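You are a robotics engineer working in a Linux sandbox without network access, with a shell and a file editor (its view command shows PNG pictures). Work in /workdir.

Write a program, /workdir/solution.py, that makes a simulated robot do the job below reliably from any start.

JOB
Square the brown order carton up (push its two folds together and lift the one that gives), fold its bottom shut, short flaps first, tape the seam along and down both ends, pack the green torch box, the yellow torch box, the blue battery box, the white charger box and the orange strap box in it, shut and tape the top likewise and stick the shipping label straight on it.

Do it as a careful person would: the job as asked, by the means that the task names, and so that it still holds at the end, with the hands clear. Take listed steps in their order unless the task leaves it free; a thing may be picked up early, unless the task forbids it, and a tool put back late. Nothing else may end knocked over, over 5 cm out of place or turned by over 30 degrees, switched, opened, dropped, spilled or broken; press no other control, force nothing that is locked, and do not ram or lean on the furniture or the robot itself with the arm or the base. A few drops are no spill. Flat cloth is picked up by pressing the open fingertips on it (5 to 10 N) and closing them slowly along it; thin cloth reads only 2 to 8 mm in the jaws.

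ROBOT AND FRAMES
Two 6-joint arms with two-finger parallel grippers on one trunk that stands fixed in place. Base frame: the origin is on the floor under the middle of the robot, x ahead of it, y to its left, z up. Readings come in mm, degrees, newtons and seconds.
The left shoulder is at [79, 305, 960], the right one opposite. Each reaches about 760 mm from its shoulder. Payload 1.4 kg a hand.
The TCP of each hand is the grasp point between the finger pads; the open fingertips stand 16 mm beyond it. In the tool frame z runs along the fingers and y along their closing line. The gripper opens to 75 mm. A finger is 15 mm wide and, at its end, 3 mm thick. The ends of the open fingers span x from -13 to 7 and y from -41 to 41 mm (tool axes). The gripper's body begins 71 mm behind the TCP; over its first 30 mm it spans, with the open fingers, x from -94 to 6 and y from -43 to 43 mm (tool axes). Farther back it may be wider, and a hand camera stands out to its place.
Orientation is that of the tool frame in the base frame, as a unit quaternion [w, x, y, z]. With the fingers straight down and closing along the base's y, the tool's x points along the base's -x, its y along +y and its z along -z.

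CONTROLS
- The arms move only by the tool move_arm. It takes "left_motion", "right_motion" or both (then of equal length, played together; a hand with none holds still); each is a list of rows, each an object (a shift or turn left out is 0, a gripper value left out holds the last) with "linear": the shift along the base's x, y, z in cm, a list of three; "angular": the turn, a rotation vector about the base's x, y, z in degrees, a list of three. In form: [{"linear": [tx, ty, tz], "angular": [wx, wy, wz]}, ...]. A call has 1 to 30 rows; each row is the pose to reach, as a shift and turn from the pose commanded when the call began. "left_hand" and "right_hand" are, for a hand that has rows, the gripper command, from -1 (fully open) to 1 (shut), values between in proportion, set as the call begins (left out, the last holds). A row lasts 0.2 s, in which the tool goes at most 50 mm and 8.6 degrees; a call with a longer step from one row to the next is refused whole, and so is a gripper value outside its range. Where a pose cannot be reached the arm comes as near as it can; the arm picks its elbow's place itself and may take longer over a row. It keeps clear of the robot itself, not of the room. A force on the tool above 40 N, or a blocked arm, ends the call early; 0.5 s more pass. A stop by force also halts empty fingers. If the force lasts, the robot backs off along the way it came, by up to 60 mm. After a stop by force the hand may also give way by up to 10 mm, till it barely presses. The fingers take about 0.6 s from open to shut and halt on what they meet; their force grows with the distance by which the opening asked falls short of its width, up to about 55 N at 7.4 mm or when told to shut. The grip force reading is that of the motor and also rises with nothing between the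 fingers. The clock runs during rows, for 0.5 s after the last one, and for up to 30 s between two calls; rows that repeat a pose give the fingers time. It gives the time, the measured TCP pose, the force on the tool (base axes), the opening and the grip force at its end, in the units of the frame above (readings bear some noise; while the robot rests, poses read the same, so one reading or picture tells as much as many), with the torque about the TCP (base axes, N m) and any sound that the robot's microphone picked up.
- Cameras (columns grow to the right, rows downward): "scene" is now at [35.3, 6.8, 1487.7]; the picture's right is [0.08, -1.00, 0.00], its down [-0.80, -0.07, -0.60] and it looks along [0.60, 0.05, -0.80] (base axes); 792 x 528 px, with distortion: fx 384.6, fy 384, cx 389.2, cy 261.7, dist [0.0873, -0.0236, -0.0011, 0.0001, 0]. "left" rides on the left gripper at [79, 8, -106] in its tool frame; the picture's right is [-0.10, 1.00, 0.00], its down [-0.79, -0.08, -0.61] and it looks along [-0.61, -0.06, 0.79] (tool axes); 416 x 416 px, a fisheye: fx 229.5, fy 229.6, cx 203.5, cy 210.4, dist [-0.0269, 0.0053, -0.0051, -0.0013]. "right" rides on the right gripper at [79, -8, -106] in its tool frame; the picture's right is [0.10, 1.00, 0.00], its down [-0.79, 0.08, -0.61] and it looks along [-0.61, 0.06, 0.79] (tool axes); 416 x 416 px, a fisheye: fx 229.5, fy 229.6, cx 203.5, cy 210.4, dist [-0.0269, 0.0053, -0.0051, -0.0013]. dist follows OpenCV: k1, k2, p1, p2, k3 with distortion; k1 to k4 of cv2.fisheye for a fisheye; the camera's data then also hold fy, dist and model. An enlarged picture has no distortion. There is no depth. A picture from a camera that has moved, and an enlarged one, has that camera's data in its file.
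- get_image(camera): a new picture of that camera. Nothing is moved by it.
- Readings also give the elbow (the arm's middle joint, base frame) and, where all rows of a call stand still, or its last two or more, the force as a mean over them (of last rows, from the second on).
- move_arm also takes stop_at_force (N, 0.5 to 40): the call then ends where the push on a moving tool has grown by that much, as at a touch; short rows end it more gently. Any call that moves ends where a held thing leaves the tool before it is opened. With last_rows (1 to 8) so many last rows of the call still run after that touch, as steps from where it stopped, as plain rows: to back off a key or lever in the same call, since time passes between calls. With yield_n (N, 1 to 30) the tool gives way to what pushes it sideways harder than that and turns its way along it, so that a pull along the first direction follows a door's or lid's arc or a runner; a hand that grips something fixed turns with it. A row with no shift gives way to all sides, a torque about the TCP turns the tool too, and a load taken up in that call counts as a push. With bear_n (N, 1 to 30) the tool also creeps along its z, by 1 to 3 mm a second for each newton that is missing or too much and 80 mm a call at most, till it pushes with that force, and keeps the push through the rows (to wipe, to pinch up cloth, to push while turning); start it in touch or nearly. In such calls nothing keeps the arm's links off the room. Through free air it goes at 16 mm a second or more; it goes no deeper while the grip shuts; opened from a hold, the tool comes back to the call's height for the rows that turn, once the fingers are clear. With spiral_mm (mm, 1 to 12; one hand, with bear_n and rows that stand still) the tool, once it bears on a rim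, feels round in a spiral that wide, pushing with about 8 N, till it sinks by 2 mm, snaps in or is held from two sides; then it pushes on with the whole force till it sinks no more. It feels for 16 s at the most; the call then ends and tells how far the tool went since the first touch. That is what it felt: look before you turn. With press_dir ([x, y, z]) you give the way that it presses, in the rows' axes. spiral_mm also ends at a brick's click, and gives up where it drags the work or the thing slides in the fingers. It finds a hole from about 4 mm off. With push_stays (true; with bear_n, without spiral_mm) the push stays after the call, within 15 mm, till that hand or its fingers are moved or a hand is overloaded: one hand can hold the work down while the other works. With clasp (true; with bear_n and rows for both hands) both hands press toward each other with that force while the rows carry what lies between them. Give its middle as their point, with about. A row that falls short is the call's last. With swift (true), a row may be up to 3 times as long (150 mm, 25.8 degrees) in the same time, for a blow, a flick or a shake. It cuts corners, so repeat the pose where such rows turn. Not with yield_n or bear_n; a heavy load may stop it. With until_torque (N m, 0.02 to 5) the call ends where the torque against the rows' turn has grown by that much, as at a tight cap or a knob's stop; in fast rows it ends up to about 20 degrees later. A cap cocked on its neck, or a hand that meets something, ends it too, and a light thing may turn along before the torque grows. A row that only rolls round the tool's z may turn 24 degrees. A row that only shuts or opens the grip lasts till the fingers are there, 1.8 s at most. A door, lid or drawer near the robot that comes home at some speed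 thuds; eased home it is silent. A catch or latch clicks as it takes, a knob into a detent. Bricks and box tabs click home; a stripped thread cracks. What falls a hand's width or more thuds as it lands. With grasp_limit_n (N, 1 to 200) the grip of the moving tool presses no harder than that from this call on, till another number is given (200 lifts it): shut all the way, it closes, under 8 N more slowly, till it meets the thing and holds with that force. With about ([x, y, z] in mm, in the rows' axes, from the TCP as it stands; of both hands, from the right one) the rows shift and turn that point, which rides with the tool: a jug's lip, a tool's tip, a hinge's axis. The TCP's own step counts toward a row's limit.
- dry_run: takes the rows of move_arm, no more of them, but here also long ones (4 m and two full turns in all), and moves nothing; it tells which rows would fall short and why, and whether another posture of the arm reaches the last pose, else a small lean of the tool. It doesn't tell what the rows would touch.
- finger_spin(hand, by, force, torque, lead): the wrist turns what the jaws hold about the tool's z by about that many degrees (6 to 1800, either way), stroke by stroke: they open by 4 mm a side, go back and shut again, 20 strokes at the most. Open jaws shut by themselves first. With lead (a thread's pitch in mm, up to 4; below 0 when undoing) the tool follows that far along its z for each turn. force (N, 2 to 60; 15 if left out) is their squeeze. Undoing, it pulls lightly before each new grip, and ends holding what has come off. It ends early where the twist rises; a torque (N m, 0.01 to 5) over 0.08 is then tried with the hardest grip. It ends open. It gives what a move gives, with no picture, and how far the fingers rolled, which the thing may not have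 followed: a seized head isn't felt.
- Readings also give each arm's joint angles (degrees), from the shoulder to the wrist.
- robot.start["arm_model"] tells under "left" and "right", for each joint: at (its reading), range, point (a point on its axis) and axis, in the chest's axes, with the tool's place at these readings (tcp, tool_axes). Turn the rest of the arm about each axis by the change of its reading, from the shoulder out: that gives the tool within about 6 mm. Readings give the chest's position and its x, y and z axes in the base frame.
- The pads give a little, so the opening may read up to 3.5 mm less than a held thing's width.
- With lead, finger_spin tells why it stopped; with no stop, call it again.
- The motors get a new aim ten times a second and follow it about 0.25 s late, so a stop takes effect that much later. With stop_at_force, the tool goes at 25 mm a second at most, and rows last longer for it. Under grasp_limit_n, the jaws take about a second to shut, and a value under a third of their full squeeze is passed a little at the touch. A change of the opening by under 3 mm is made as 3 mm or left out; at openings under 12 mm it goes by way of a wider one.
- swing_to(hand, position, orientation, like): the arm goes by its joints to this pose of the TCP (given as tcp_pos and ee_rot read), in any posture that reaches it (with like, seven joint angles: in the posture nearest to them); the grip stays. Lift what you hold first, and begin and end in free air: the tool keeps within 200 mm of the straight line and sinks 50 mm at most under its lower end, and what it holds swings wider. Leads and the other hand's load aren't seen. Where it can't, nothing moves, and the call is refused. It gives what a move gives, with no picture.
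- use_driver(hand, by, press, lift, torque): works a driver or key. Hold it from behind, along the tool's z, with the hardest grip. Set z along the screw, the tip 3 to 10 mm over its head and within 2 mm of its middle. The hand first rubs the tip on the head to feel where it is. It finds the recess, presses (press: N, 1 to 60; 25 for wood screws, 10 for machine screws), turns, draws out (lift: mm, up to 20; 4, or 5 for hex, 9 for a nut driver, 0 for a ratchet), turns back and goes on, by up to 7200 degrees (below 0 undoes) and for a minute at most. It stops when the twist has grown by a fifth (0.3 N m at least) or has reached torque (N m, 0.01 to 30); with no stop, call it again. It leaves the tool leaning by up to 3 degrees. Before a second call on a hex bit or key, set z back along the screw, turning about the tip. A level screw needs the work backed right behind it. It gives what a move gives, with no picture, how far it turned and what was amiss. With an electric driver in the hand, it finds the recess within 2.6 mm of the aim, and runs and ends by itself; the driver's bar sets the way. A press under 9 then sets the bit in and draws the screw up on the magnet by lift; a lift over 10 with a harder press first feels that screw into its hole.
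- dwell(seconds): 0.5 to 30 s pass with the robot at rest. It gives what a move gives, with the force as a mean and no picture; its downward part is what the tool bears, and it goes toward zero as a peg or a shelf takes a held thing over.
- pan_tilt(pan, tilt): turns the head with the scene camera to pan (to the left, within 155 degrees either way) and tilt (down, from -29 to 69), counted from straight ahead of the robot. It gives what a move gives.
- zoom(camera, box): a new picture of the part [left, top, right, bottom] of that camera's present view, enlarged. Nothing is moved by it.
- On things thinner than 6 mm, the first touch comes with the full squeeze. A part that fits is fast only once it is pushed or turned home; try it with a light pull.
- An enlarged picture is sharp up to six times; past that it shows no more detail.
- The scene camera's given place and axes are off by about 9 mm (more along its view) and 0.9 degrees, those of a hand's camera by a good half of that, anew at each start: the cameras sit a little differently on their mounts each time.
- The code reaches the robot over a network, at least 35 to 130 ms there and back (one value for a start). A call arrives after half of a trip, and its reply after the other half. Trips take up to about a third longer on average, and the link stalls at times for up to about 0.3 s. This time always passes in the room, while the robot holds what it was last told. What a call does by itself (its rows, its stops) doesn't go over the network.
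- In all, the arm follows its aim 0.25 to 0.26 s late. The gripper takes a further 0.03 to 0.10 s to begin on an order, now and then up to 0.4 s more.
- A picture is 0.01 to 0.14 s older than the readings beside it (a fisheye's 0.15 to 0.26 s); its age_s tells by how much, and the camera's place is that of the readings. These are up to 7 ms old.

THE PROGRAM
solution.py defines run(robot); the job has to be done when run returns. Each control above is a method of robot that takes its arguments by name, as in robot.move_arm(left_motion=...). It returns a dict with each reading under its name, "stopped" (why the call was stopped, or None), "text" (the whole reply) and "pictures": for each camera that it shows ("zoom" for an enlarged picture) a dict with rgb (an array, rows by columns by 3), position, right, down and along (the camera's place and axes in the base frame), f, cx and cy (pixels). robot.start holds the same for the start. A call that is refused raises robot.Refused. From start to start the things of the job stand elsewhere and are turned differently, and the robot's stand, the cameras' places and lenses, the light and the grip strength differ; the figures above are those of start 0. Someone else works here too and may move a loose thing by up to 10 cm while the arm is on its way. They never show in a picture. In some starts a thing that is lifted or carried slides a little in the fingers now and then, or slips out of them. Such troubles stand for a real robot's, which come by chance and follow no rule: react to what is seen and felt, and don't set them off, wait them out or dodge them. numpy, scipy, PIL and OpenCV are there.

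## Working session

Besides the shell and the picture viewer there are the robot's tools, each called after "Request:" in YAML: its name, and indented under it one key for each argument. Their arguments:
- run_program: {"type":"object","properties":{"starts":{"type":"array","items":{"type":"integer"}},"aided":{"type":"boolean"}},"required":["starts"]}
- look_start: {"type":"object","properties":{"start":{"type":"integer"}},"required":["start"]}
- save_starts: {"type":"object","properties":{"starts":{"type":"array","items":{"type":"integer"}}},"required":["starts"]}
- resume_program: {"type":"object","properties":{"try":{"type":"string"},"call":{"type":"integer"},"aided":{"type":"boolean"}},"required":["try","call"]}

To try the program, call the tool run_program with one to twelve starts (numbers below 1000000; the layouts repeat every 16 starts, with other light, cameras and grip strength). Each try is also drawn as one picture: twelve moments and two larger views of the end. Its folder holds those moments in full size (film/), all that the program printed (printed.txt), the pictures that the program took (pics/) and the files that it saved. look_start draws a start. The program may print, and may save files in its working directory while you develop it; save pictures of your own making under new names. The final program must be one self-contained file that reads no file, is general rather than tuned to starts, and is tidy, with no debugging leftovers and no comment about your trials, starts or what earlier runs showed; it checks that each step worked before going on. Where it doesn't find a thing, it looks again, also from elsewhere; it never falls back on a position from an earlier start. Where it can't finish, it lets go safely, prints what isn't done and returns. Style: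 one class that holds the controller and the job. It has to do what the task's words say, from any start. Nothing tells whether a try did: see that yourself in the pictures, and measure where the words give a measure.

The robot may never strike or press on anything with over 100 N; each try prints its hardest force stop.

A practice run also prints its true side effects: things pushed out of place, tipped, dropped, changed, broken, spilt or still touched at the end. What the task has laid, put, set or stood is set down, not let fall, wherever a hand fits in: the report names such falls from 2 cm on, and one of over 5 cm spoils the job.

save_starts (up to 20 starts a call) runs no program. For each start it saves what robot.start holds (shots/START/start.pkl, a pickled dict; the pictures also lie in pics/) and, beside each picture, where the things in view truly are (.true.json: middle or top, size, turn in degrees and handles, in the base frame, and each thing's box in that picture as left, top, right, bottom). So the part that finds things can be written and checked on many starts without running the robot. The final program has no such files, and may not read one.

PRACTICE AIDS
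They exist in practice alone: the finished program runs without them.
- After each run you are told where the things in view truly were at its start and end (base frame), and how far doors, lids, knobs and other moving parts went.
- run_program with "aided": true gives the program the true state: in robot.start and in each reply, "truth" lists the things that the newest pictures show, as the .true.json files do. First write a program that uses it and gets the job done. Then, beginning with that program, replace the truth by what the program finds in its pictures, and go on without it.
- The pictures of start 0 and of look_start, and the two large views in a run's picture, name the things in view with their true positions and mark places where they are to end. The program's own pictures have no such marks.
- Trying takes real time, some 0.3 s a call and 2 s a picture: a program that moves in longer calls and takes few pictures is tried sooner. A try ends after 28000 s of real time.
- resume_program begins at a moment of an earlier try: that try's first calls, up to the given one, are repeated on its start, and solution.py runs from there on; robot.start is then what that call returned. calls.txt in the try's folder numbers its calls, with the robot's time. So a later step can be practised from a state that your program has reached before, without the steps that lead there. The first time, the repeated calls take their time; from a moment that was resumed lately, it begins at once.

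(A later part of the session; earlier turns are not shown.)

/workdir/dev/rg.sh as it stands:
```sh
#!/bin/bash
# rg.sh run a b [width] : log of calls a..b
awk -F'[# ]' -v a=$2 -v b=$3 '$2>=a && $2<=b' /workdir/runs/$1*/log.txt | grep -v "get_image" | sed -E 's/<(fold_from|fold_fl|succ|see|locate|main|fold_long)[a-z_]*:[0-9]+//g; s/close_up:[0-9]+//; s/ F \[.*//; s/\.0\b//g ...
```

```bash
cd /workdir && bash dev/rg.sh 158_start83 66 104 170; echo; bash dev/rg.sh 158_start79 66 108 170
```

```text
#66 feel_down:764<pop:1154 l p 531.5 271.3 750.1 lag -2. 0.1 -5.1
#67 squeeze:1146<pop:1156 l p 528.8 253.6 751. lag -3. -42.8 6.4
#67 squeeze:1146<pop:1156 r p 526.7 -173.6 761.1 lag 0.3 39.6 6.7
#68 squeeze:1146<pop:1157 l p 529.2 255.1 751. lag -1.6 -37.9 6.3
#68 squeeze:1146<pop:1157 r p 525.9 -167.8 809. lag 3.1 42.4 10.8
#69 squeeze:1146<pop:1158 l p 527. 221.3 748.2 lag -13.2 -36.5 3.2
#69 squeeze:1146<pop:1158 r p 529.2 -202.7 815.2 lag 2.3 44.9 0.9
#70 squeeze:1146<pop:1160 l p 526.7 219. 748.8 lag -25.4 -77.2 19.4
#70 squeeze:1146<pop:1160 r p 527.9 -193.9 815.2 lag -1.8 89.7 4.3
#71 squeeze:1146<pop:1161 l p 527.3 221.3 748. lag -11.1 -30.3 2.4
#71 squeeze:1146<pop:1161 r p 528.1 -174.5 861.1 lag -0.7 40.6 1.8
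#72 zoom 529 92 742 -89 0 kbf 0 ktf 0 fbf 0 lbf 0 ltf 0 lw 35.7 rbf -0
#72 see_tube 531. 15.8 0.6 35.4 None
#74 square_up:1191 l p 405.5 108.9 754.5 lag 2.5 -3.2 6.6
#74 square_up:1191 r p 413.3 -51.2 875.1 lag 2.7 11.5 -6.3
#76 square_up:1194 l p 408.8 151. 815.5 lag 1.5 1.2 2.3
#76 square_up:1194 r p 412.6 -246.6 915.1 lag 1.3 0.9 1.4
#77 zoom None kbf 0 ktf 0 lbf 0 ltf 0 lw 94.4 rbf -0 rtf -0 
#77 see_tube 417.2 -30.5 4.8 94.8 err 0.7 -1. -0.3 0.1 94.4
#77 STEP 3 stand it bottom up t=124
#78 travel:838<reach_for:1127 l p 402.2 168.6 847.7 lag 1. -1.1 0.5
#79 travel:838<reach_for:1127 r p 436.7 -227.5 850. lag 0.1 -0.5 -1.7
#80 zoom None lbf 0 ltf 0 lw 94.4 rbf -0 rtf -0 
#80 see_carton 417.2 -30.9 4.8 94.8 err 0.7 -1.4 -0.3 0.1 94.4
#81 carry_carton:1249<turn_carton:1278 l p 404.3 135.3 835.9 lag 0.2 -25. 16.2
#81 carry_carton:1249<turn_carton:1278 r p 434.2 -199.3 835.2 lag -10.4 24.7 4.3
#83 carry_carton:1250<turn_carton:1278 l p 382.3 162.9 886.9 lag 3.3 -15.8 -5. 
#83 carry_carton:1250<turn_carton:1278 r p 390.2 -169.3 875.9 lag -5.2 22.6 6.4
#84 carry_carton:1251<turn_carton:1278 l p 383.2 163.8 881.1 lag 1.9 -3.5 -5.8
#84 carry_carton:1251<turn_carton:1278 r p 388.5 -170.8 873. lag -3.8 10.9 2.6
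#85 carry_carton:1252<turn_carton:1278 l p 385. 196.1 882.1 lag 0.1 2.4 3.3
#85 carry_carton:1252<turn_carton:1278 r p 383. -197.7 882.5 lag 2.2 -0.8 2.9
#86 zoom 285 4 874 -81 88 kbf 0 lbf 0 ltf 1.7 lw 75.5 rbf -0 rtf 0 
#87 zoom <guesses:924 285 4 874 -81 88 kbf 0 lbf 0 ltf 1.7 lw 75.5 rbf -0 rtf 0 
#88 zoom 285 4 874 -81 88 kbf 0 lbf 0 ltf 1.7 lw 75.5 rbf -0 rtf 0 
#90 zoom 285 4 874 -81 88 kbf 0 lbf 0 ltf 1.7 lw 75.5 rbf -0 rtf 0 
#95 zoom 285 4 874 -81 88 kbf 0 lbf 0 ltf 1.7 lw 75.5 rbf -0 rtf 0 
#100 zoom 285 4 874 -81 88 kbf 0 lbf 0 ltf 1.7 lw 75.5 rbf -0 rtf 0 
#100 Trouble the carton is not to be seen locate:945<carry_carton:1258<turn_carton:1278
#101 back_off:847<let_go:2085 l p 354.3 196.7 911.2 lag -1. -0.6 2.9
#102 back_off:847<let_go:2085 r p 385. -198.1 885. lag 0. -0.3 0. 
#103 travel:838<park:850 l p 114.7 568.3 1047.6 lag 1.2 -1.3 1.3
#104 travel:838<park:850 r p 115.2 -568.5 1046.9 lag 0.7 1.6 2. 

#66 feel_down:764<pop:1154 r p 298.3 -145.8 756.3 lag -0.3 -0.6 -5.2
#67 squeeze:1146<pop:1156 l p 352.2 301.9 761. lag -15.4 -32.4 1.1
#67 squeeze:1146<pop:1156 r p 305.2 -127.3 757.7 lag 18.1 38.5 12.9
#68 squeeze:1146<pop:1157 l p 352.5 302.9 760.6 lag -12.4 -28.7 1.4
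#68 squeeze:1146<pop:1157 r p 301.4 -121.7 807. lag 19.7 42.8 13.1
#69 squeeze:1146<pop:1158 l p 354.3 271.8 756.5 lag -23.2 -31.1 6.8
#69 squeeze:1146<pop:1158 r p 302.4 -155.2 809.3 lag 22.2 43.1 5.8
#70 squeeze:1146<pop:1160 l p 353.7 269.3 756.4 lag -42.9 -58.6 21. 
#70 squeeze:1146<pop:1160 r p 303.8 -153.2 809.1 lag 40.5 89.4 19. 
#71 squeeze:1146<pop:1161 l p 355.2 273. 758.3 lag -20.5 -27.6 3.8
#71 squeeze:1146<pop:1161 r p 300.4 -144.5 848.2 lag 22.8 57.9 15.5
#72 squeeze:1146<pop:1160 l p 350.6 268.4 756.1 lag -39.7 -57.6 21.3
#72 squeeze:1146<pop:1160 r p 308.7 -149.5 811.4 lag 35.3 85.6 16.7
#73 squeeze:1146<pop:1161 l p 352.3 272.7 757.5 lag -17.4 -27.3 4.6
#73 squeeze:1146<pop:1161 r p 302.5 -144. 848.5 lag 20.5 57.4 15.1
#75 squeeze:1146<pop:1160 l p 350.6 268.4 756.1 lag -39.7 -57.6 21.3
#75 squeeze:1146<pop:1160 r p 311.4 -148.9 812.4 lag 32.5 85. 15.7
#76 squeeze:1146<pop:1161 l p 351.2 271.3 755.8 lag -16.3 -25.8 6.3
#76 squeeze:1146<pop:1161 r p 309.5 -129.5 859.3 lag 13. 41.9 4.4
#77 zoom 337 141 745 -98 2 kbf 0.5 ktf 0 fbf 1.2 lbf -1.2 ltf 0 lw 34.2 rbf 0.5
#77 see_tube 328.5 66.4 -8. 33.9 None
#79 square_up:1191 l p 408.7 148.8 763.8 lag -1.9 -4.7 6.3
#79 square_up:1191 r p 415. -16.3 873.7 lag 0.5 15.7 -8.8
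#81 square_up:1194 l p 409. 190. 825. lag 1.2 0.8 2.5
#81 square_up:1194 r p 413.9 -206.3 911.1 lag -0.1 -0.9 1.6
#82 zoom None kbf 0.4 lbf -0.9 ltf 0 lw 94.4 rbf 0.4 rtf -0 
#82 see_tube 415.2 17.2 -1.4 94.2 err 2.7 0.2 -0.2 0.1 94.4
#82 STEP 3 stand it bottom up t=144
#83 travel:838<reach_for:1127 l p 423.9 216.4 848.6 lag -1. -0.9 -0.3
#84 travel:838<reach_for:1127 r p 413.5 -180.4 849.9 lag -0.5 -0.7 -1.5
#85 zoom None lbf -0.9 ltf 0 lw 94.3 rbf 0.4 rtf -0 
#85 see_carton 414.6 17. -1.5 94.2 err 2.1 -0. -0.2 0.1 94.3
#86 carry_carton:1249<turn_carton:1278 l p 421.9 182.7 838.1 lag -7.3 -21. 4.7
#86 carry_carton:1249<turn_carton:1278 r p 411.6 -147.9 838.2 lag -2.4 21.7 10.3
#88 carry_carton:1250<turn_carton:1278 l p 386.7 166.9 875.1 lag -1.3 -20.2 7.1
#88 carry_carton:1250<turn_carton:1278 r p 386.2 -166.5 875.1 lag -0.9 19.7 7. 
#89 carry_carton:1251<turn_carton:1278 l p 385.9 167.9 871.8 lag -1. -8. 3.8
#89 carry_carton:1251<turn_carton:1278 r p 385.4 -167.4 872. lag -0.5 7.4 3.5
#90 carry_carton:1252<turn_carton:1278 l p 384. 197.4 883.1 lag 1.1 1.2 2.3
#90 carry_carton:1252<turn_carton:1278 r p 384.2 -197.4 882.6 lag 0.9 -1.1 2.8
#91 zoom 395 1 925 -92 180 ftf 0.9 lbf -0.9 ltf 0 lw 89.8 rbf 0.4 rtf -0 
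#92 zoom <guesses:924 395 1 925 -92 180 ftf 0.9 lbf -0.9 ltf 0 lw 89.8 rbf 0.4 rtf -0 
#93 zoom 395 1 925 -92 180 ftf 0.9 lbf -0.9 ltf 0 lw 89.8 rbf 0.4 rtf -0 
#95 zoom 395 1 925 -92 180 ftf 0.9 lbf -0.9 ltf 0 lw 89.8 rbf 0.4 rtf -0 
#100 zoom 395 1 925 -92 180 ftf 0.9 lbf -0.9 ltf 0 lw 89.8 rbf 0.4 rtf -0 
#105 zoom 395 1 925 -92 180 ftf 0.9 lbf -0.9 ltf 0 lw 89.8 rbf 0.4 rtf -0 
#105 Trouble the carton is not to be seen locate:945<carry_carton:1258<turn_carton:1278
#106 back_off:847<let_go:2085 l p 352.8 198.2 913.3 lag -0.4 -0.7 1.8
#107 back_off:847<let_go:2085 r p 384.3 -197.3 882.8 lag 0.1 -0.1 0.1
#108 travel:838<park:850 l p 117.6 568.5 1048.2 lag -1.7 -1.6 0.7
```

```bash
cd /workdir; wc -l src/*.py; cat src/d_carton.py
```

```text
   616 src/a_base.py
   235 src/b_motion.py
   247 src/c_sight.py
   181 src/d_carton.py
   208 src/d_flaps.py
   285 src/e_tape.py
   192 src/f_pack.py
   100 src/g_label.py
    54 src/z_end.py
  2118 total
    # ------------------------------------------------------------ squaring the carton

    def lane(self):
        """The range of y between the two boards."""
        right, left = (np.vstack(corners(self.solids[name]))[:, 1] for name in ('tools board', 'order board'))
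        return right.max(), left.min()

    def at_folds(self, base, shear, force, leans, lift=0.0, apart=0.0):
        """Both hands squeezing the folds of the lying carton. base is the middle of the wall it lies on."""
        R = base[:3, :3]
        left_tip = apply(base, (0, LENGTH / 2 + 4 + apart, lift))
        fold = apply(base, vec(0, -LENGTH / 2 - 2 - apart, 4) + rot(X, -shear) @ (0, -WIDTH, 0))
        squeeze = force * unit(apply(base, (0, LENGTH / 2, 4)) - fold)
        ahead = np.interp(np.hypot(fold[0] - 60, fold[1] + 300) + 0.5 * (fold[2] - TABLE), (480, 610), (20, 44))
        tilts = min(20, 0.35 * (left_tip[0] - 278)), min(ahead, 0.35 * (fold[0] - 278))  # the cameras stay clear of the trunk
        left, right = (R @ rot(X, -lean) @ rot(Y, -tilt) @ DOWN for lean, tilt in zip(leans, tilts))
        overlap = np.interp(shear, (2, 8, 22, 45, 78, 90, 127), (3, 9, 9, 13, 19, 28, 26))
        planted = -Z * min(force, 2.5) * (lift == 0)
        return {'left': loaded('left', at_tip(left_tip, left, x=6), (planted - squeeze * (1, 1, 0.3), left_tip)),
                'right': loaded('right', pose(fold + right @ (-2, -5, overlap - 16), right), (squeeze + 0.6 * Z * (shear > 3), fold))}

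    def base_frame(self):
        return level(*self.place) @ pose((0, WIDTH / 2 * np.cos(np.radians(self.shear)), 0))

    def reach_for(self, goals, see, grip):
        """Travel to the poses that goals() gives, and look again there, until the carton is where they expect it."""
        for _ in range(4):
            before = self.place
            self.travel(**goals(), grip=grip)
            see()
            if np.linalg.norm((self.place - before) * (1, 1, 2.5)) < 15:
                return
        raise RuntimeError('the carton does not stay put')

    def pop(self):
        """Push the folds of the flat carton together, lifting the right one, until it gives.

        It gives most readily with the left fold pushed low down and the right one high up, so both hands lean to the left,
        for which the carton is first taken a little away from the boxes.
        Returns the heights at which the hands felt the table, and the carton's base frame.
        """
        def start(height):
            pair = self.at_folds(self.base_frame(), 2, 0, (6, -4), apart=12)
            return {hand: shifted(pair[hand], Z * height) for hand in HANDS}

        def squeeze(base, *stages, rest=2):
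            pairs = [self.at_folds(base, *stage) for stage in stages]
            self.go_both([{hand: shifted(pair[hand], felt[hand]) for hand in HANDS} for pair in pairs], step=8, rest=rest)
            return np.linalg.norm(apply(self.tool('left'), (0, 0, 16)) - apply(self.tool('right'), (0, 0, 10)))

        self.reach_for(lambda: start(70), self.see_carton, grip={'left': 0, 'right': 0})
        base, above, leans = self.base_frame(), start(70), (26, 10)
        aside = shifted(base, -40 * Y)
        soft, firm = (self.at_folds(aside, 22, force, leans)['right'] for force in (0, 15))
        force = min(21, 15 * LONGEST_LAG / np.linalg.norm((firm - soft)[:3, 3]))
        felt = self.feel_down(start(0))
        felt['right'][2] -= 2
        flat = squeeze(base, (2, 0, (6, -4), 2, 12), (2, 3, (8, -6), 2), (2, 8, (8, -6), 0.5))
        squeeze(base, (8, 8, (8, -8), 0.5), (22, 7, (8, 0), 0.5), rest=0)
        squeeze(aside, (22, 7, (16, 5), 0.5), (22, 7, leans, 0.5), (22, 8, leans))
        for rest in (8, 14) + (20,) * 14:
            squeeze(aside, (22, 10, leans), (22, force, leans), rest=rest)
            shorter = flat - squeeze(aside, (24, 9, leans), (42, 7, (26, 6)), rest=6)
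            if shorter > 5:
                self.see_tube()
                if self.shear > 22:
                    return felt, aside
            if shorter > 20:
                break
        squeeze(base, (22, 5, (8, 0), 0.5), (3, 4, (8, -6), 0.5), (3, 0, (8, -6), 4, 10))
        self.go_both([above])
        raise RuntimeError('the carton did not open')

    def square_up(self):
        """Open the carton and fold it past square for a while, so that it springs back to square."""
        def held(base, shear, force, lift=12.0, apart=0.0):
            leans = np.interp(shear, (70, 100, 125), (26, 46, 60)), np.interp(shear, (42, 85, 125), (6, 24, 28))
            pair = self.at_folds(base, shear, force, leans, lift, apart)
            return {hand: shifted(pair[hand], felt[hand]) for hand in HANDS}

        self.see_tube()
        if self.shear > 85:
            return
        if self.shear < 15:
            self.set_carton(shear=2.0)
            (felt, base), shear = self.pop(), 42.0
        else:
            felt, base, shear = dict.fromkeys(HANDS, 0 * Z), self.base_frame(), self.shear
            self.travel(**{hand: shifted(T, 30 * Z) for hand, T in held(base, shear, 0, apart=25).items()}, grip={'left': 0, 'right': 0})
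            self.go_both([held(base, shear, 0, apart=15)], step=12)
        right, left = self.lane()
        goal = level(410, max(right + 145, left - 330), 0)
        self.go_both([held(blend(base, goal, share), shear + (78 - shear) * share, 6 - 1.5 * share) for share in np.linspace(0, 1, 5)]
                     + [held(goal, shear, 4) for shear in (90, 102, 115, 127)], step=10, rest=2)
        self.call('dwell', seconds=10)
        self.go_both([held(goal, shear, 0) for shear in (110, 95, 82)] + [held(goal, 78, 0, lift=70, apart=45)], step=15)
        self.set_carton((*goal[:2, 3], 0), shear=90.0)
        self.see_tube()
        if self.shear < 85:
            raise RuntimeError('the carton is not square')

    # ------------------------------------------------------------ moving the carton

    def clasped(self, middle, yaw, pitch, force, apart=0.0):
        """Both hands pressing the outer face of an open finger on the carton's end walls."""
        W, pair = pose(middle, rot(Z, yaw) @ rot(Y, pitch)), {}
        for hand, side in SIDE.items():
            tip = vec(0, side * (LENGTH / 2 + 2 + apart), 0)
            R = frame(rot(Z, -25 * side) @ X, -Z)
            T = W @ at_tip(tip, R, x=1, y=-side * (FULL_OPENING / 2 + 3))
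            pair[hand] = loaded(hand, T, (0.6 * Z * (force > 0) - side * force * W[:3, 1], apply(W, tip)))
        return pair

    def balance_point(self):
        return apply(self.body(), Z * 15 * ((self.lower == SHUT) - (self.upper == SHUT)))

    def clasp_way(self, goal, turn, pitch, heavy=False):
        """Arguments of clasped along the way that takes the carton to goal, turning it forward by a right angle or not at all."""
        start, yaw, force = self.balance_point(), self.place[2], 10 if heavy else 6
        ahead = ((np.vstack(corners(self.solids['carton'])) - start) @ rot(Z, yaw)[:, 0]).max()
        lift = 28 if turn else 0 if heavy else 12

        def stage(share, rise, *squeeze):
            gone, angle = min(1, 2 * share), 90 * turn * share
            height = (rot(Y, -angle) @ vec(ahead, 0, start[2] - TABLE))[2]
            return (vec(*(start[:2] + gone * (goal[:2] - start[:2])), TABLE + height + rise), yaw + gone * (goal[2] - yaw), pitch + angle, *squeeze)

        return ([stage(0, 15, 0, 28), stage(0, 0, 0, 8), stage(0, 0, force)] + [stage(share, lift, force) for share in np.linspace(0, 1, 7)]
                + [stage(1, -3, force), stage(1, -5, 2.5), stage(1, -2, 0, 6), stage(1, 10, 0, 28)])

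    def best_clasp(self, goals, turn, heavy=False):
        """The roomiest way to one of the goals: its room, the goal and the hands' pitch."""
        obstacles, options = self.obstacles('carton'), []
        for goal, pitch in itertools.product(goals, (15, 20, 25, 30, 35) if turn else (30, 45, 60, 75, 90)):
            pairs = [self.clasped(*stage) for stage in self.clasp_way(goal, turn, pitch, heavy)]
            room = min(self.room(hand, np.array([pair[hand] for pair in pairs]), obstacles, FULL_OPENING).min() for hand in HANDS)
            options.append((min(room, 35) - 0.05 * abs(pitch - (25 if turn else 55)), goal, pitch))
        return max(options, key=lambda option: option[0])

    def carry_carton(self, goals, turn=False, heavy=False):
        plan = {}

        def approach():
            room, plan['goal'], plan['pitch'] = self.best_clasp(goals, turn, heavy)
            if room < -4:
                raise RuntimeError('the hands have no room to take the carton')
            return self.clasped(*self.clasp_way(plan['goal'], turn, plan['pitch'], heavy)[0])

        self.reach_for(approach, self.see_carton, grip=dict.fromkeys(HANDS, FULL_OPENING))
        pairs = [self.clasped(*stage) for stage in self.clasp_way(plan['goal'], turn, plan['pitch'], heavy)]
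        self.go_both(pairs[1:3], step=9, rest=2)
        self.go_both(pairs[3:-3], step=12, turn=5, rest=1)
        self.go_both(pairs[-3:-2], step=3, rest=3)
        self.go_both(pairs[-2:], step=9, grip=dict.fromkeys(HANDS, FULL_OPENING))
        if turn:
            if not self.lying:
                self.upper, self.lower = self.lower, self.upper
            self.lying = not self.lying
        self.set_carton(plan['goal'])
        self.see_carton()

    def slide_carton(self, goal, slack=12):
        """Bring the carton to a place, unless it is there already."""
        for _ in range(3):
            if np.linalg.norm((self.place - goal) * (1, 1, 3)) < slack:
                return
            self.carry_carton([goal], heavy=bool(self.packed))
            slack = max(slack, 25)

    def turn_carton(self, lying, prefer_y=0.0):
        """Tip the carton forward, away from the robot, by a right angle, so that it lies or stands."""
        if self.lying == lying:
            self.see_carton()
            return
        right, left = self.lane()
        middle = (right + left) / 2
        goals = [(x, y, 0) for x in (385, 400) for y in {np.clip(prefer_y, right + 150, left - 150), middle}]
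        if self.best_clasp(goals, True)[0] < 10:
            self.slide_carton((420, middle, 0))
        self.carry_carton(goals, turn=True)
```

```bash
cd /workdir; cat src/b_motion.py; cat src/z_end.py
```

```text
class CartonPacker:
    """The controller and the job. A step that goes wrong raises RuntimeError."""

    def __init__(self, robot):
        self.robot = robot
        self.reading = dict(robot.start)
        self.aim = {hand: self.tool(hand) for hand in HANDS}
        self.drift = dict.fromkeys(HANDS, 0.0)  # how far a commanded pose may be from the aim since rows fell short
        self.opening = {hand: FULL_OPENING for hand in HANDS}
        self.load = {hand: None for hand in HANDS}  # beads of what each hand carries, in its tool frame
        self.sounds = []
        self.random = np.random.default_rng(0)
        self.head = None
        self.mount = np.zeros(6)
        self.tint = None
        self.solids = {'trunk': TRUNK}
        self.poses = {}
        self.gun_grip = None  # the right tool's pose in the gun's frame
        self.roller_error = np.zeros(3)  # how far the held gun's roller is from where the readings put it
        self.holding_flaps = False
        self.box_taken_at = None  # the left tool's pose there
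        self.packed = []
        self.middle_lane = None  # between the torch boxes, in the carton's frame
        self.place = None  # the carton's x, y and yaw
        self.lying = True
        self.shear = 2.0  # angle between its walls
        self.upper = self.lower = OPEN  # its flaps that face up (or the robot), and the others

    # ------------------------------------------------------------ moving

    def call(self, control, **arguments):
        try:
            reply = getattr(self.robot, control)(**arguments)
        except self.robot.Refused as refusal:
            raise RuntimeError(f'{control} was refused: {refusal}') from None
        self.reading.update(reply)
        self.sounds += (reply.get('heard') or '').split(', ')
        return reply

    def tool(self, hand):
        w, x, y, z = self.reading[hand + '_ee_rot']
        return pose(self.reading[hand + '_tcp_pos'], Rotation.from_quat([x, y, z, w]).as_matrix())

    def width(self, hand):
        return self.reading[hand + '_grip_width']

    def lag(self, hand, point=(0, 0, 16)):
        """How far a point of the tool stays behind its commanded place."""
        return apply(self.aim[hand], point) - apply(self.tool(hand), point)

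    def play(self, rows, grip=None, **options):
        """Run rows of poses, given by hand, with the grippers set to the given openings."""
        self.opening.update(grip or {})
        for snags in range(8):
            before = self.aim
            trouble, rows = self.send(rows, grip or {}, options)
            if not trouble:
                return
            hand = 'left' if '(left hand)' in trouble else 'right'
            if 'left the tool' not in trouble:
                break
            if self.load[hand] is not None:
                self.load[hand] = None
                break
            # Nothing was meant to be held: the jaws only came free of something that they touched.
            if snags:
                grip = {**(grip or {}), hand: min(self.opening[hand] + 3, FULL_OPENING)}
                self.opening.update(grip)
            lags = sum(np.linalg.norm(np.array(poses[:30])[:, :3, 3] - self.aim[hand][:3, 3], axis=1) for hand, poses in rows.items())
            rows = self.rows_through({**{hand: [T] for hand, T in before.items()}, **{hand: poses[lags.argmin():] for hand, poses in rows.items()}})
        raise RuntimeError(trouble)

    def send(self, rows, grip, options):
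        """Returns what stopped the rows, if anything did, and the rows from that call on."""
        while any(rows.values()):
            arguments = {hand + '_hand': float(1 - 2 * opening / FULL_OPENING) for hand, opening in grip.items()}
            for hand, poses in rows.items():
                A = self.aim[hand]
                arguments[hand + '_motion'] = [
                    {'linear': ((T[:3, 3] - A[:3, 3]) / 10).tolist(), 'angular': to_rotvec(T[:3, :3] @ A[:3, :3].T).tolist()}
                    for T in poses[:30]]
            reply = self.call('move_arm', **arguments, **options)
            shortfalls, done = re.findall(r'(left|right) hand out of reach.*?row (\d+).*?short by ([\d.]+) mm', reply['text']), 30
            for hand, row, distance in shortfalls:
                self.drift[hand] += float(distance) + 1
                done = min(done, int(row))
            untouched = f"row {len(rows.get('right', ())[:30])} (right hand): the arm was blocked;"
            if self.load['right'] is not None and untouched in (reply['stopped'] or ''):
                self.drift = dict.fromkeys(HANDS, 1.0)  # all rows ran and no contact is told of: that is the sag under the gun
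            elif reply['stopped'] or shortfalls and max(self.drift.values()) > 30:
                self.aim, self.drift = {hand: self.tool(hand) for hand in HANDS}, dict.fromkeys(HANDS, 1.0)
                self.anchor(*HANDS)
                return reply['stopped'] or 'an arm cannot go where it should', rows
            self.aim = {**self.aim, **{hand: poses[:done][-1] for hand, poses in rows.items()}}
            rows = {hand: poses[done:] for hand, poses in rows.items()}
            if not shortfalls:
                self.anchor(*HANDS if reply['stopped'] else rows)
        return None, rows

    def anchor(self, *hands):
        """Rows are relative, so where the robot's commanded pose has drifted from the aim, this brings it back."""
        for hand in filter(self.drift.get, hands):
            x, y, z, w = Rotation.from_matrix(self.aim[hand][:3, :3]).as_quat().tolist()
            with contextlib.suppress(RuntimeError):
                self.call('swing_to', hand=hand, position=self.aim[hand][:3, 3].tolist(), orientation=[w, x, y, z],
                          like=self.reading[hand + '_joint angles'])
                self.drift[hand] = 0.0

    def rows_through(self, ways, step=35.0, turn=7.0):
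        """Rows that lead straight through each hand's list of poses; step and turn limit a row."""
        rows, at = {hand: [] for hand in ways}, self.aim
        for index in range(max(map(len, ways.values()))):
            to = {hand: reachable(hand, way[min(index, len(way) - 1)]) for hand, way in ways.items()}
            count = max(1, int(np.ceil(max(rows_between(at[hand], to[hand], step, turn) for hand in ways) - 1e-6)))
            for hand in ways:
                rows[hand] += [reachable(hand, blend(at[hand], to[hand], (row + 1) / count)) for row in range(count)]
            at = to
        return rows

    def go(self, left=None, right=None, step=35.0, turn=7.0, rest=1, grip=None):
        """Move through one pose or a list of poses for each hand, then rest for some rows."""
        ways = {hand: way if isinstance(way, list) else [way] for hand, way in zip(HANDS, (left, right)) if way is not None}
        self.play({hand: poses + poses[-1:] * rest for hand, poses in self.rows_through(ways, step, turn).items()}, grip)

    def go_both(self, pairs, **options):
        self.go(*([pair[hand] for pair in pairs] for hand in HANDS), **options)

    def grip(self, hand, opening, rest=4, **options):
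        self.play({hand: [self.aim[hand]] * rest}, {hand: opening}, **options)

    def descend(self, hand, T, above, beyond=0.0):
        """Come down on a pose from `above` it, making up for the arm's sag. Returns how much higher the tool came to rest."""
        self.go(**{hand: shifted(T, above)}, step=20, rest=2)
        sag = self.lag(hand).clip(-15, 15)
        for shift in (above / 2, -beyond * unit(above)):
            self.go(**{hand: shifted(T, sag + shift)}, step=12, rest=2)
            if (self.lag(hand) - sag)[2] < -9:
                break
        return (self.tool(hand) - T)[2, 3]

    def feel_down(self, poses):
        """Lower the hands bit by bit about the given poses until they touch. Returns how much higher each one did."""
        self.go(**{hand: shifted(T, 9 * Z) for hand, T in poses.items()}, step=12, rest=3)
        sag = {hand: self.lag(hand)[2] for hand in poses}
        for height in range(6, -13, -3):
            free = [hand for hand in poses if self.lag(hand)[2] > sag[hand] - 2.5]
            if free:
                self.go(**{hand: shifted(poses[hand], height * Z) for hand in free}, rest=2)
        return {hand: Z * (self.tool(hand) - T)[2, 3] for hand, T in poses.items()}

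    def beads(self, hand, q=None, opening=None, bare=False):
        """An arm with its hand and, unless bare, its load as beads, at joint angles (or a stack of them)."""
        q = solve(hand, self.aim[hand])[0] if q is None else q
        parts = hand_beads(hand, max(self.opening[hand], self.width(hand)) if opening is None else opening)
        if self.load[hand] is not None and not bare:
            parts = np.vstack([parts, self.load[hand]])
        return np.concatenate([placed(T, beads) for T, beads in zip(links(hand, q), (*LINK_BEADS, parts))], -2)

    def obstacles(self, *ignored):
        return [part for name, parts in self.solids.items() if name not in ignored for part in parts]

    def room(self, hand, poses, obstacles, opening=None):
        """Clearance from the obstacles at each pose, cut down where a joint is near its limit."""
        q, margin = solve(hand, poses)
        return np.minimum(gap_to_solids(self.beads(hand, q, opening)[..., UPPER_BEADS:, :], obstacles), 4 * margin - 8)

    def route(self, hand, goal, opening):
        """Joint angles along a smooth way to goal that keeps clear of all that is known and of the other arm."""
        start = solve(hand, self.aim[hand])[0]
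        obstacles, other = self.obstacles(), self.beads(OTHER[hand])
        sag = vec(0, 0, 0 if self.load[hand] is None else LOAD_SAG[hand], 0)
        coarse, fine = (0.5 - 0.5 * np.cos(np.linspace(0, np.pi, count)) for count in (28, 161))

        def way(bends, t):
            t = t[:, None]
            q = start + (goal - start) * t + 3 * t * (1 - t) * ((1 - t) * bends[..., None, :6] + t * bends[..., None, 6:])
            return q.clip(np.minimum(JOINT_LOW + 4, np.minimum(start, goal)), np.maximum(JOINT_HIGH - 4, np.maximum(start, goal)))

        def gaps(q):
            beads = self.beads(hand, q, max(opening, self.width(hand)))
            solved, margin = solve(hand, forward(hand, q))
            unsound = (np.abs(solved - q).max(-1) > 1) | (margin < 0)
            return np.minimum(gap_to_solids(beads[..., UPPER_BEADS:, :] - sag, obstacles), gap_to_beads(beads, other) - 20) - 60 * unsound

        ends = gaps(np.array([start, goal]))
        wanted = np.minimum(40, np.minimum(ends[0] + 120 * coarse, ends[1] + 120 * (1 - coarse)))

        def lacks(bends):
            return np.concatenate([(wanted - gaps(way(bends, coarse))).clip(0), 0.12 * bends], -1)

        def slopes(bends):
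            values = lacks(bends + np.vstack([np.zeros(12), np.eye(12)]))
            return (values[1:] - values[0]).T

        best, best_lack = np.zeros(12), np.inf
        for attempt in range(6):
            trials = 12.0 * attempt * self.random.normal(size=(40 if attempt else 1, 12))
            bends = trials[(lacks(trials) ** 2).sum(1).argmin()]
            bends = least_squares(lambda change: lacks(bends + change), np.zeros(12), lambda change: slopes(bends + change),
                                  x_scale=15, max_nfev=14, ftol=0.01).x + bends
            lack = lacks(bends)[:-12].max()
            if lack < best_lack:
                best, best_lack = bends, lack
            if best_lack < 8 + 3 * attempt:
                break
        if gaps(way(best, fine)).min() < min(ends.min() - 5, 5):
            raise RuntimeError(f'the {hand} arm has no free way')
        return way(best, fine)

    def travel(self, left=None, right=None, grip=None, step=38.0):
        """Take one arm after the other through free air to a pose, or to joint angles."""
        for hand, goal in zip(HANDS, (left, right)):
            if goal is None:
                continue
            if goal.ndim == 2:
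                goal, _ = solve(hand, reachable(hand, goal))
            opening = (grip or {}).get(hand, self.opening[hand])
            poses = forward(hand, self.route(hand, goal, opening))
            done = np.cumsum([0] + [rows_between(A, B, step, step / 5.5) for A, B in zip(poses, poses[1:])])
            if done[-1] > 0.02 or opening != self.opening[hand]:
                rows = list(poses[np.searchsorted(done, np.linspace(0, done[-1], int(done[-1]) + 2)[1:-1])]) + [poses[-1]]
                self.go(**{hand: rows}, step=48, turn=8.4, grip={hand: opening} if grip and hand in grip else None)

    def back_off(self, hand):
        """Stop pushing, and leave what the hand is near by the straight way that gains the most room."""
        T = self.tool(hand)
        directions = (Z, -T[:3, 2], Z - T[:3, 2], Z + SIDE[hand] * Y, Z - X, Z - SIDE[hand] * Y, SIDE[hand] * Y)
        ways = np.array([[shifted(T, distance * unit(direction)) for distance in (0, 10, 25, 45, 70, 100)] for direction in directions])
        rooms = np.minimum(self.room(hand, ways, self.obstacles()), 30)
        best = rooms.sum(1).argmax()
        self.go(**{hand: list(ways[best, :rooms[best].argmax() + 1])}, step=12)

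    def park(self, *hands):
        self.travel(**{hand: PARKED for hand in hands or HANDS})

    def steps(self):
        return [('find the things', self.survey),
                ('lay the tape gun ready', self.lay_gun_ready),
                ('square the carton up', self.square_up),
                ('stand it bottom up', lambda: self.turn_carton(lying=False)),
                ('fold the bottom shut', self.fold_flaps),
                ('tape the bottom', self.tape_seam),
                ('tip it over', lambda: self.turn_carton(lying=True)),
                ('stand it upright', lambda: self.turn_carton(lying=False, prefer_y=70)),
                *((f'pack the {colour} box', functools.partial(self.pack_box, colour)) for colour in GOODS),
                ('fold the top shut', self.fold_flaps),
                ('tape the top', self.tape_seam),
                ('put the tape gun back', self.put_gun_back),
                ('lay the label on the carton', self.lay_label),
                ('rub the label down', self.rub_label)]

    def let_go(self):
        """Take the hands off, put down what they still hold and park them. A hand that holds untaped flaps shut stays."""
        hands = ('right',) if self.holding_flaps else HANDS
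        for hand in hands:
            self.back_off(hand)
        if self.load['left'] is not None:
            self.put_box_back()
        if self.load['right'] is not None and 'gun' not in self.solids:
            if not self.holding_flaps:
                self.travel(left=ALOFT)
            self.lay_gun(self.poses['gun ready'])
        self.park(*hands)

    def succeeds(self, name, step, tries=4):
        for attempt in range(tries):
            try:
                if attempt:
                    self.let_go()
                    self.overview()
                step()
                return True
            except RuntimeError as trouble:
                print(f'Trouble in trying to {name}: {trouble}')
        return False

    def work(self):
        steps = self.steps()
        for index, (name, step) in enumerate(steps):
            if not self.succeeds(name, step):
                self.holding_flaps = False
                self.succeeds('let go', self.let_go)
                print('Not done:', '; '.join(name for name, _ in steps[index:]))
                return
        print('The carton is packed, taped and labelled.')


def run(robot):
    CartonPacker(robot).work()
```

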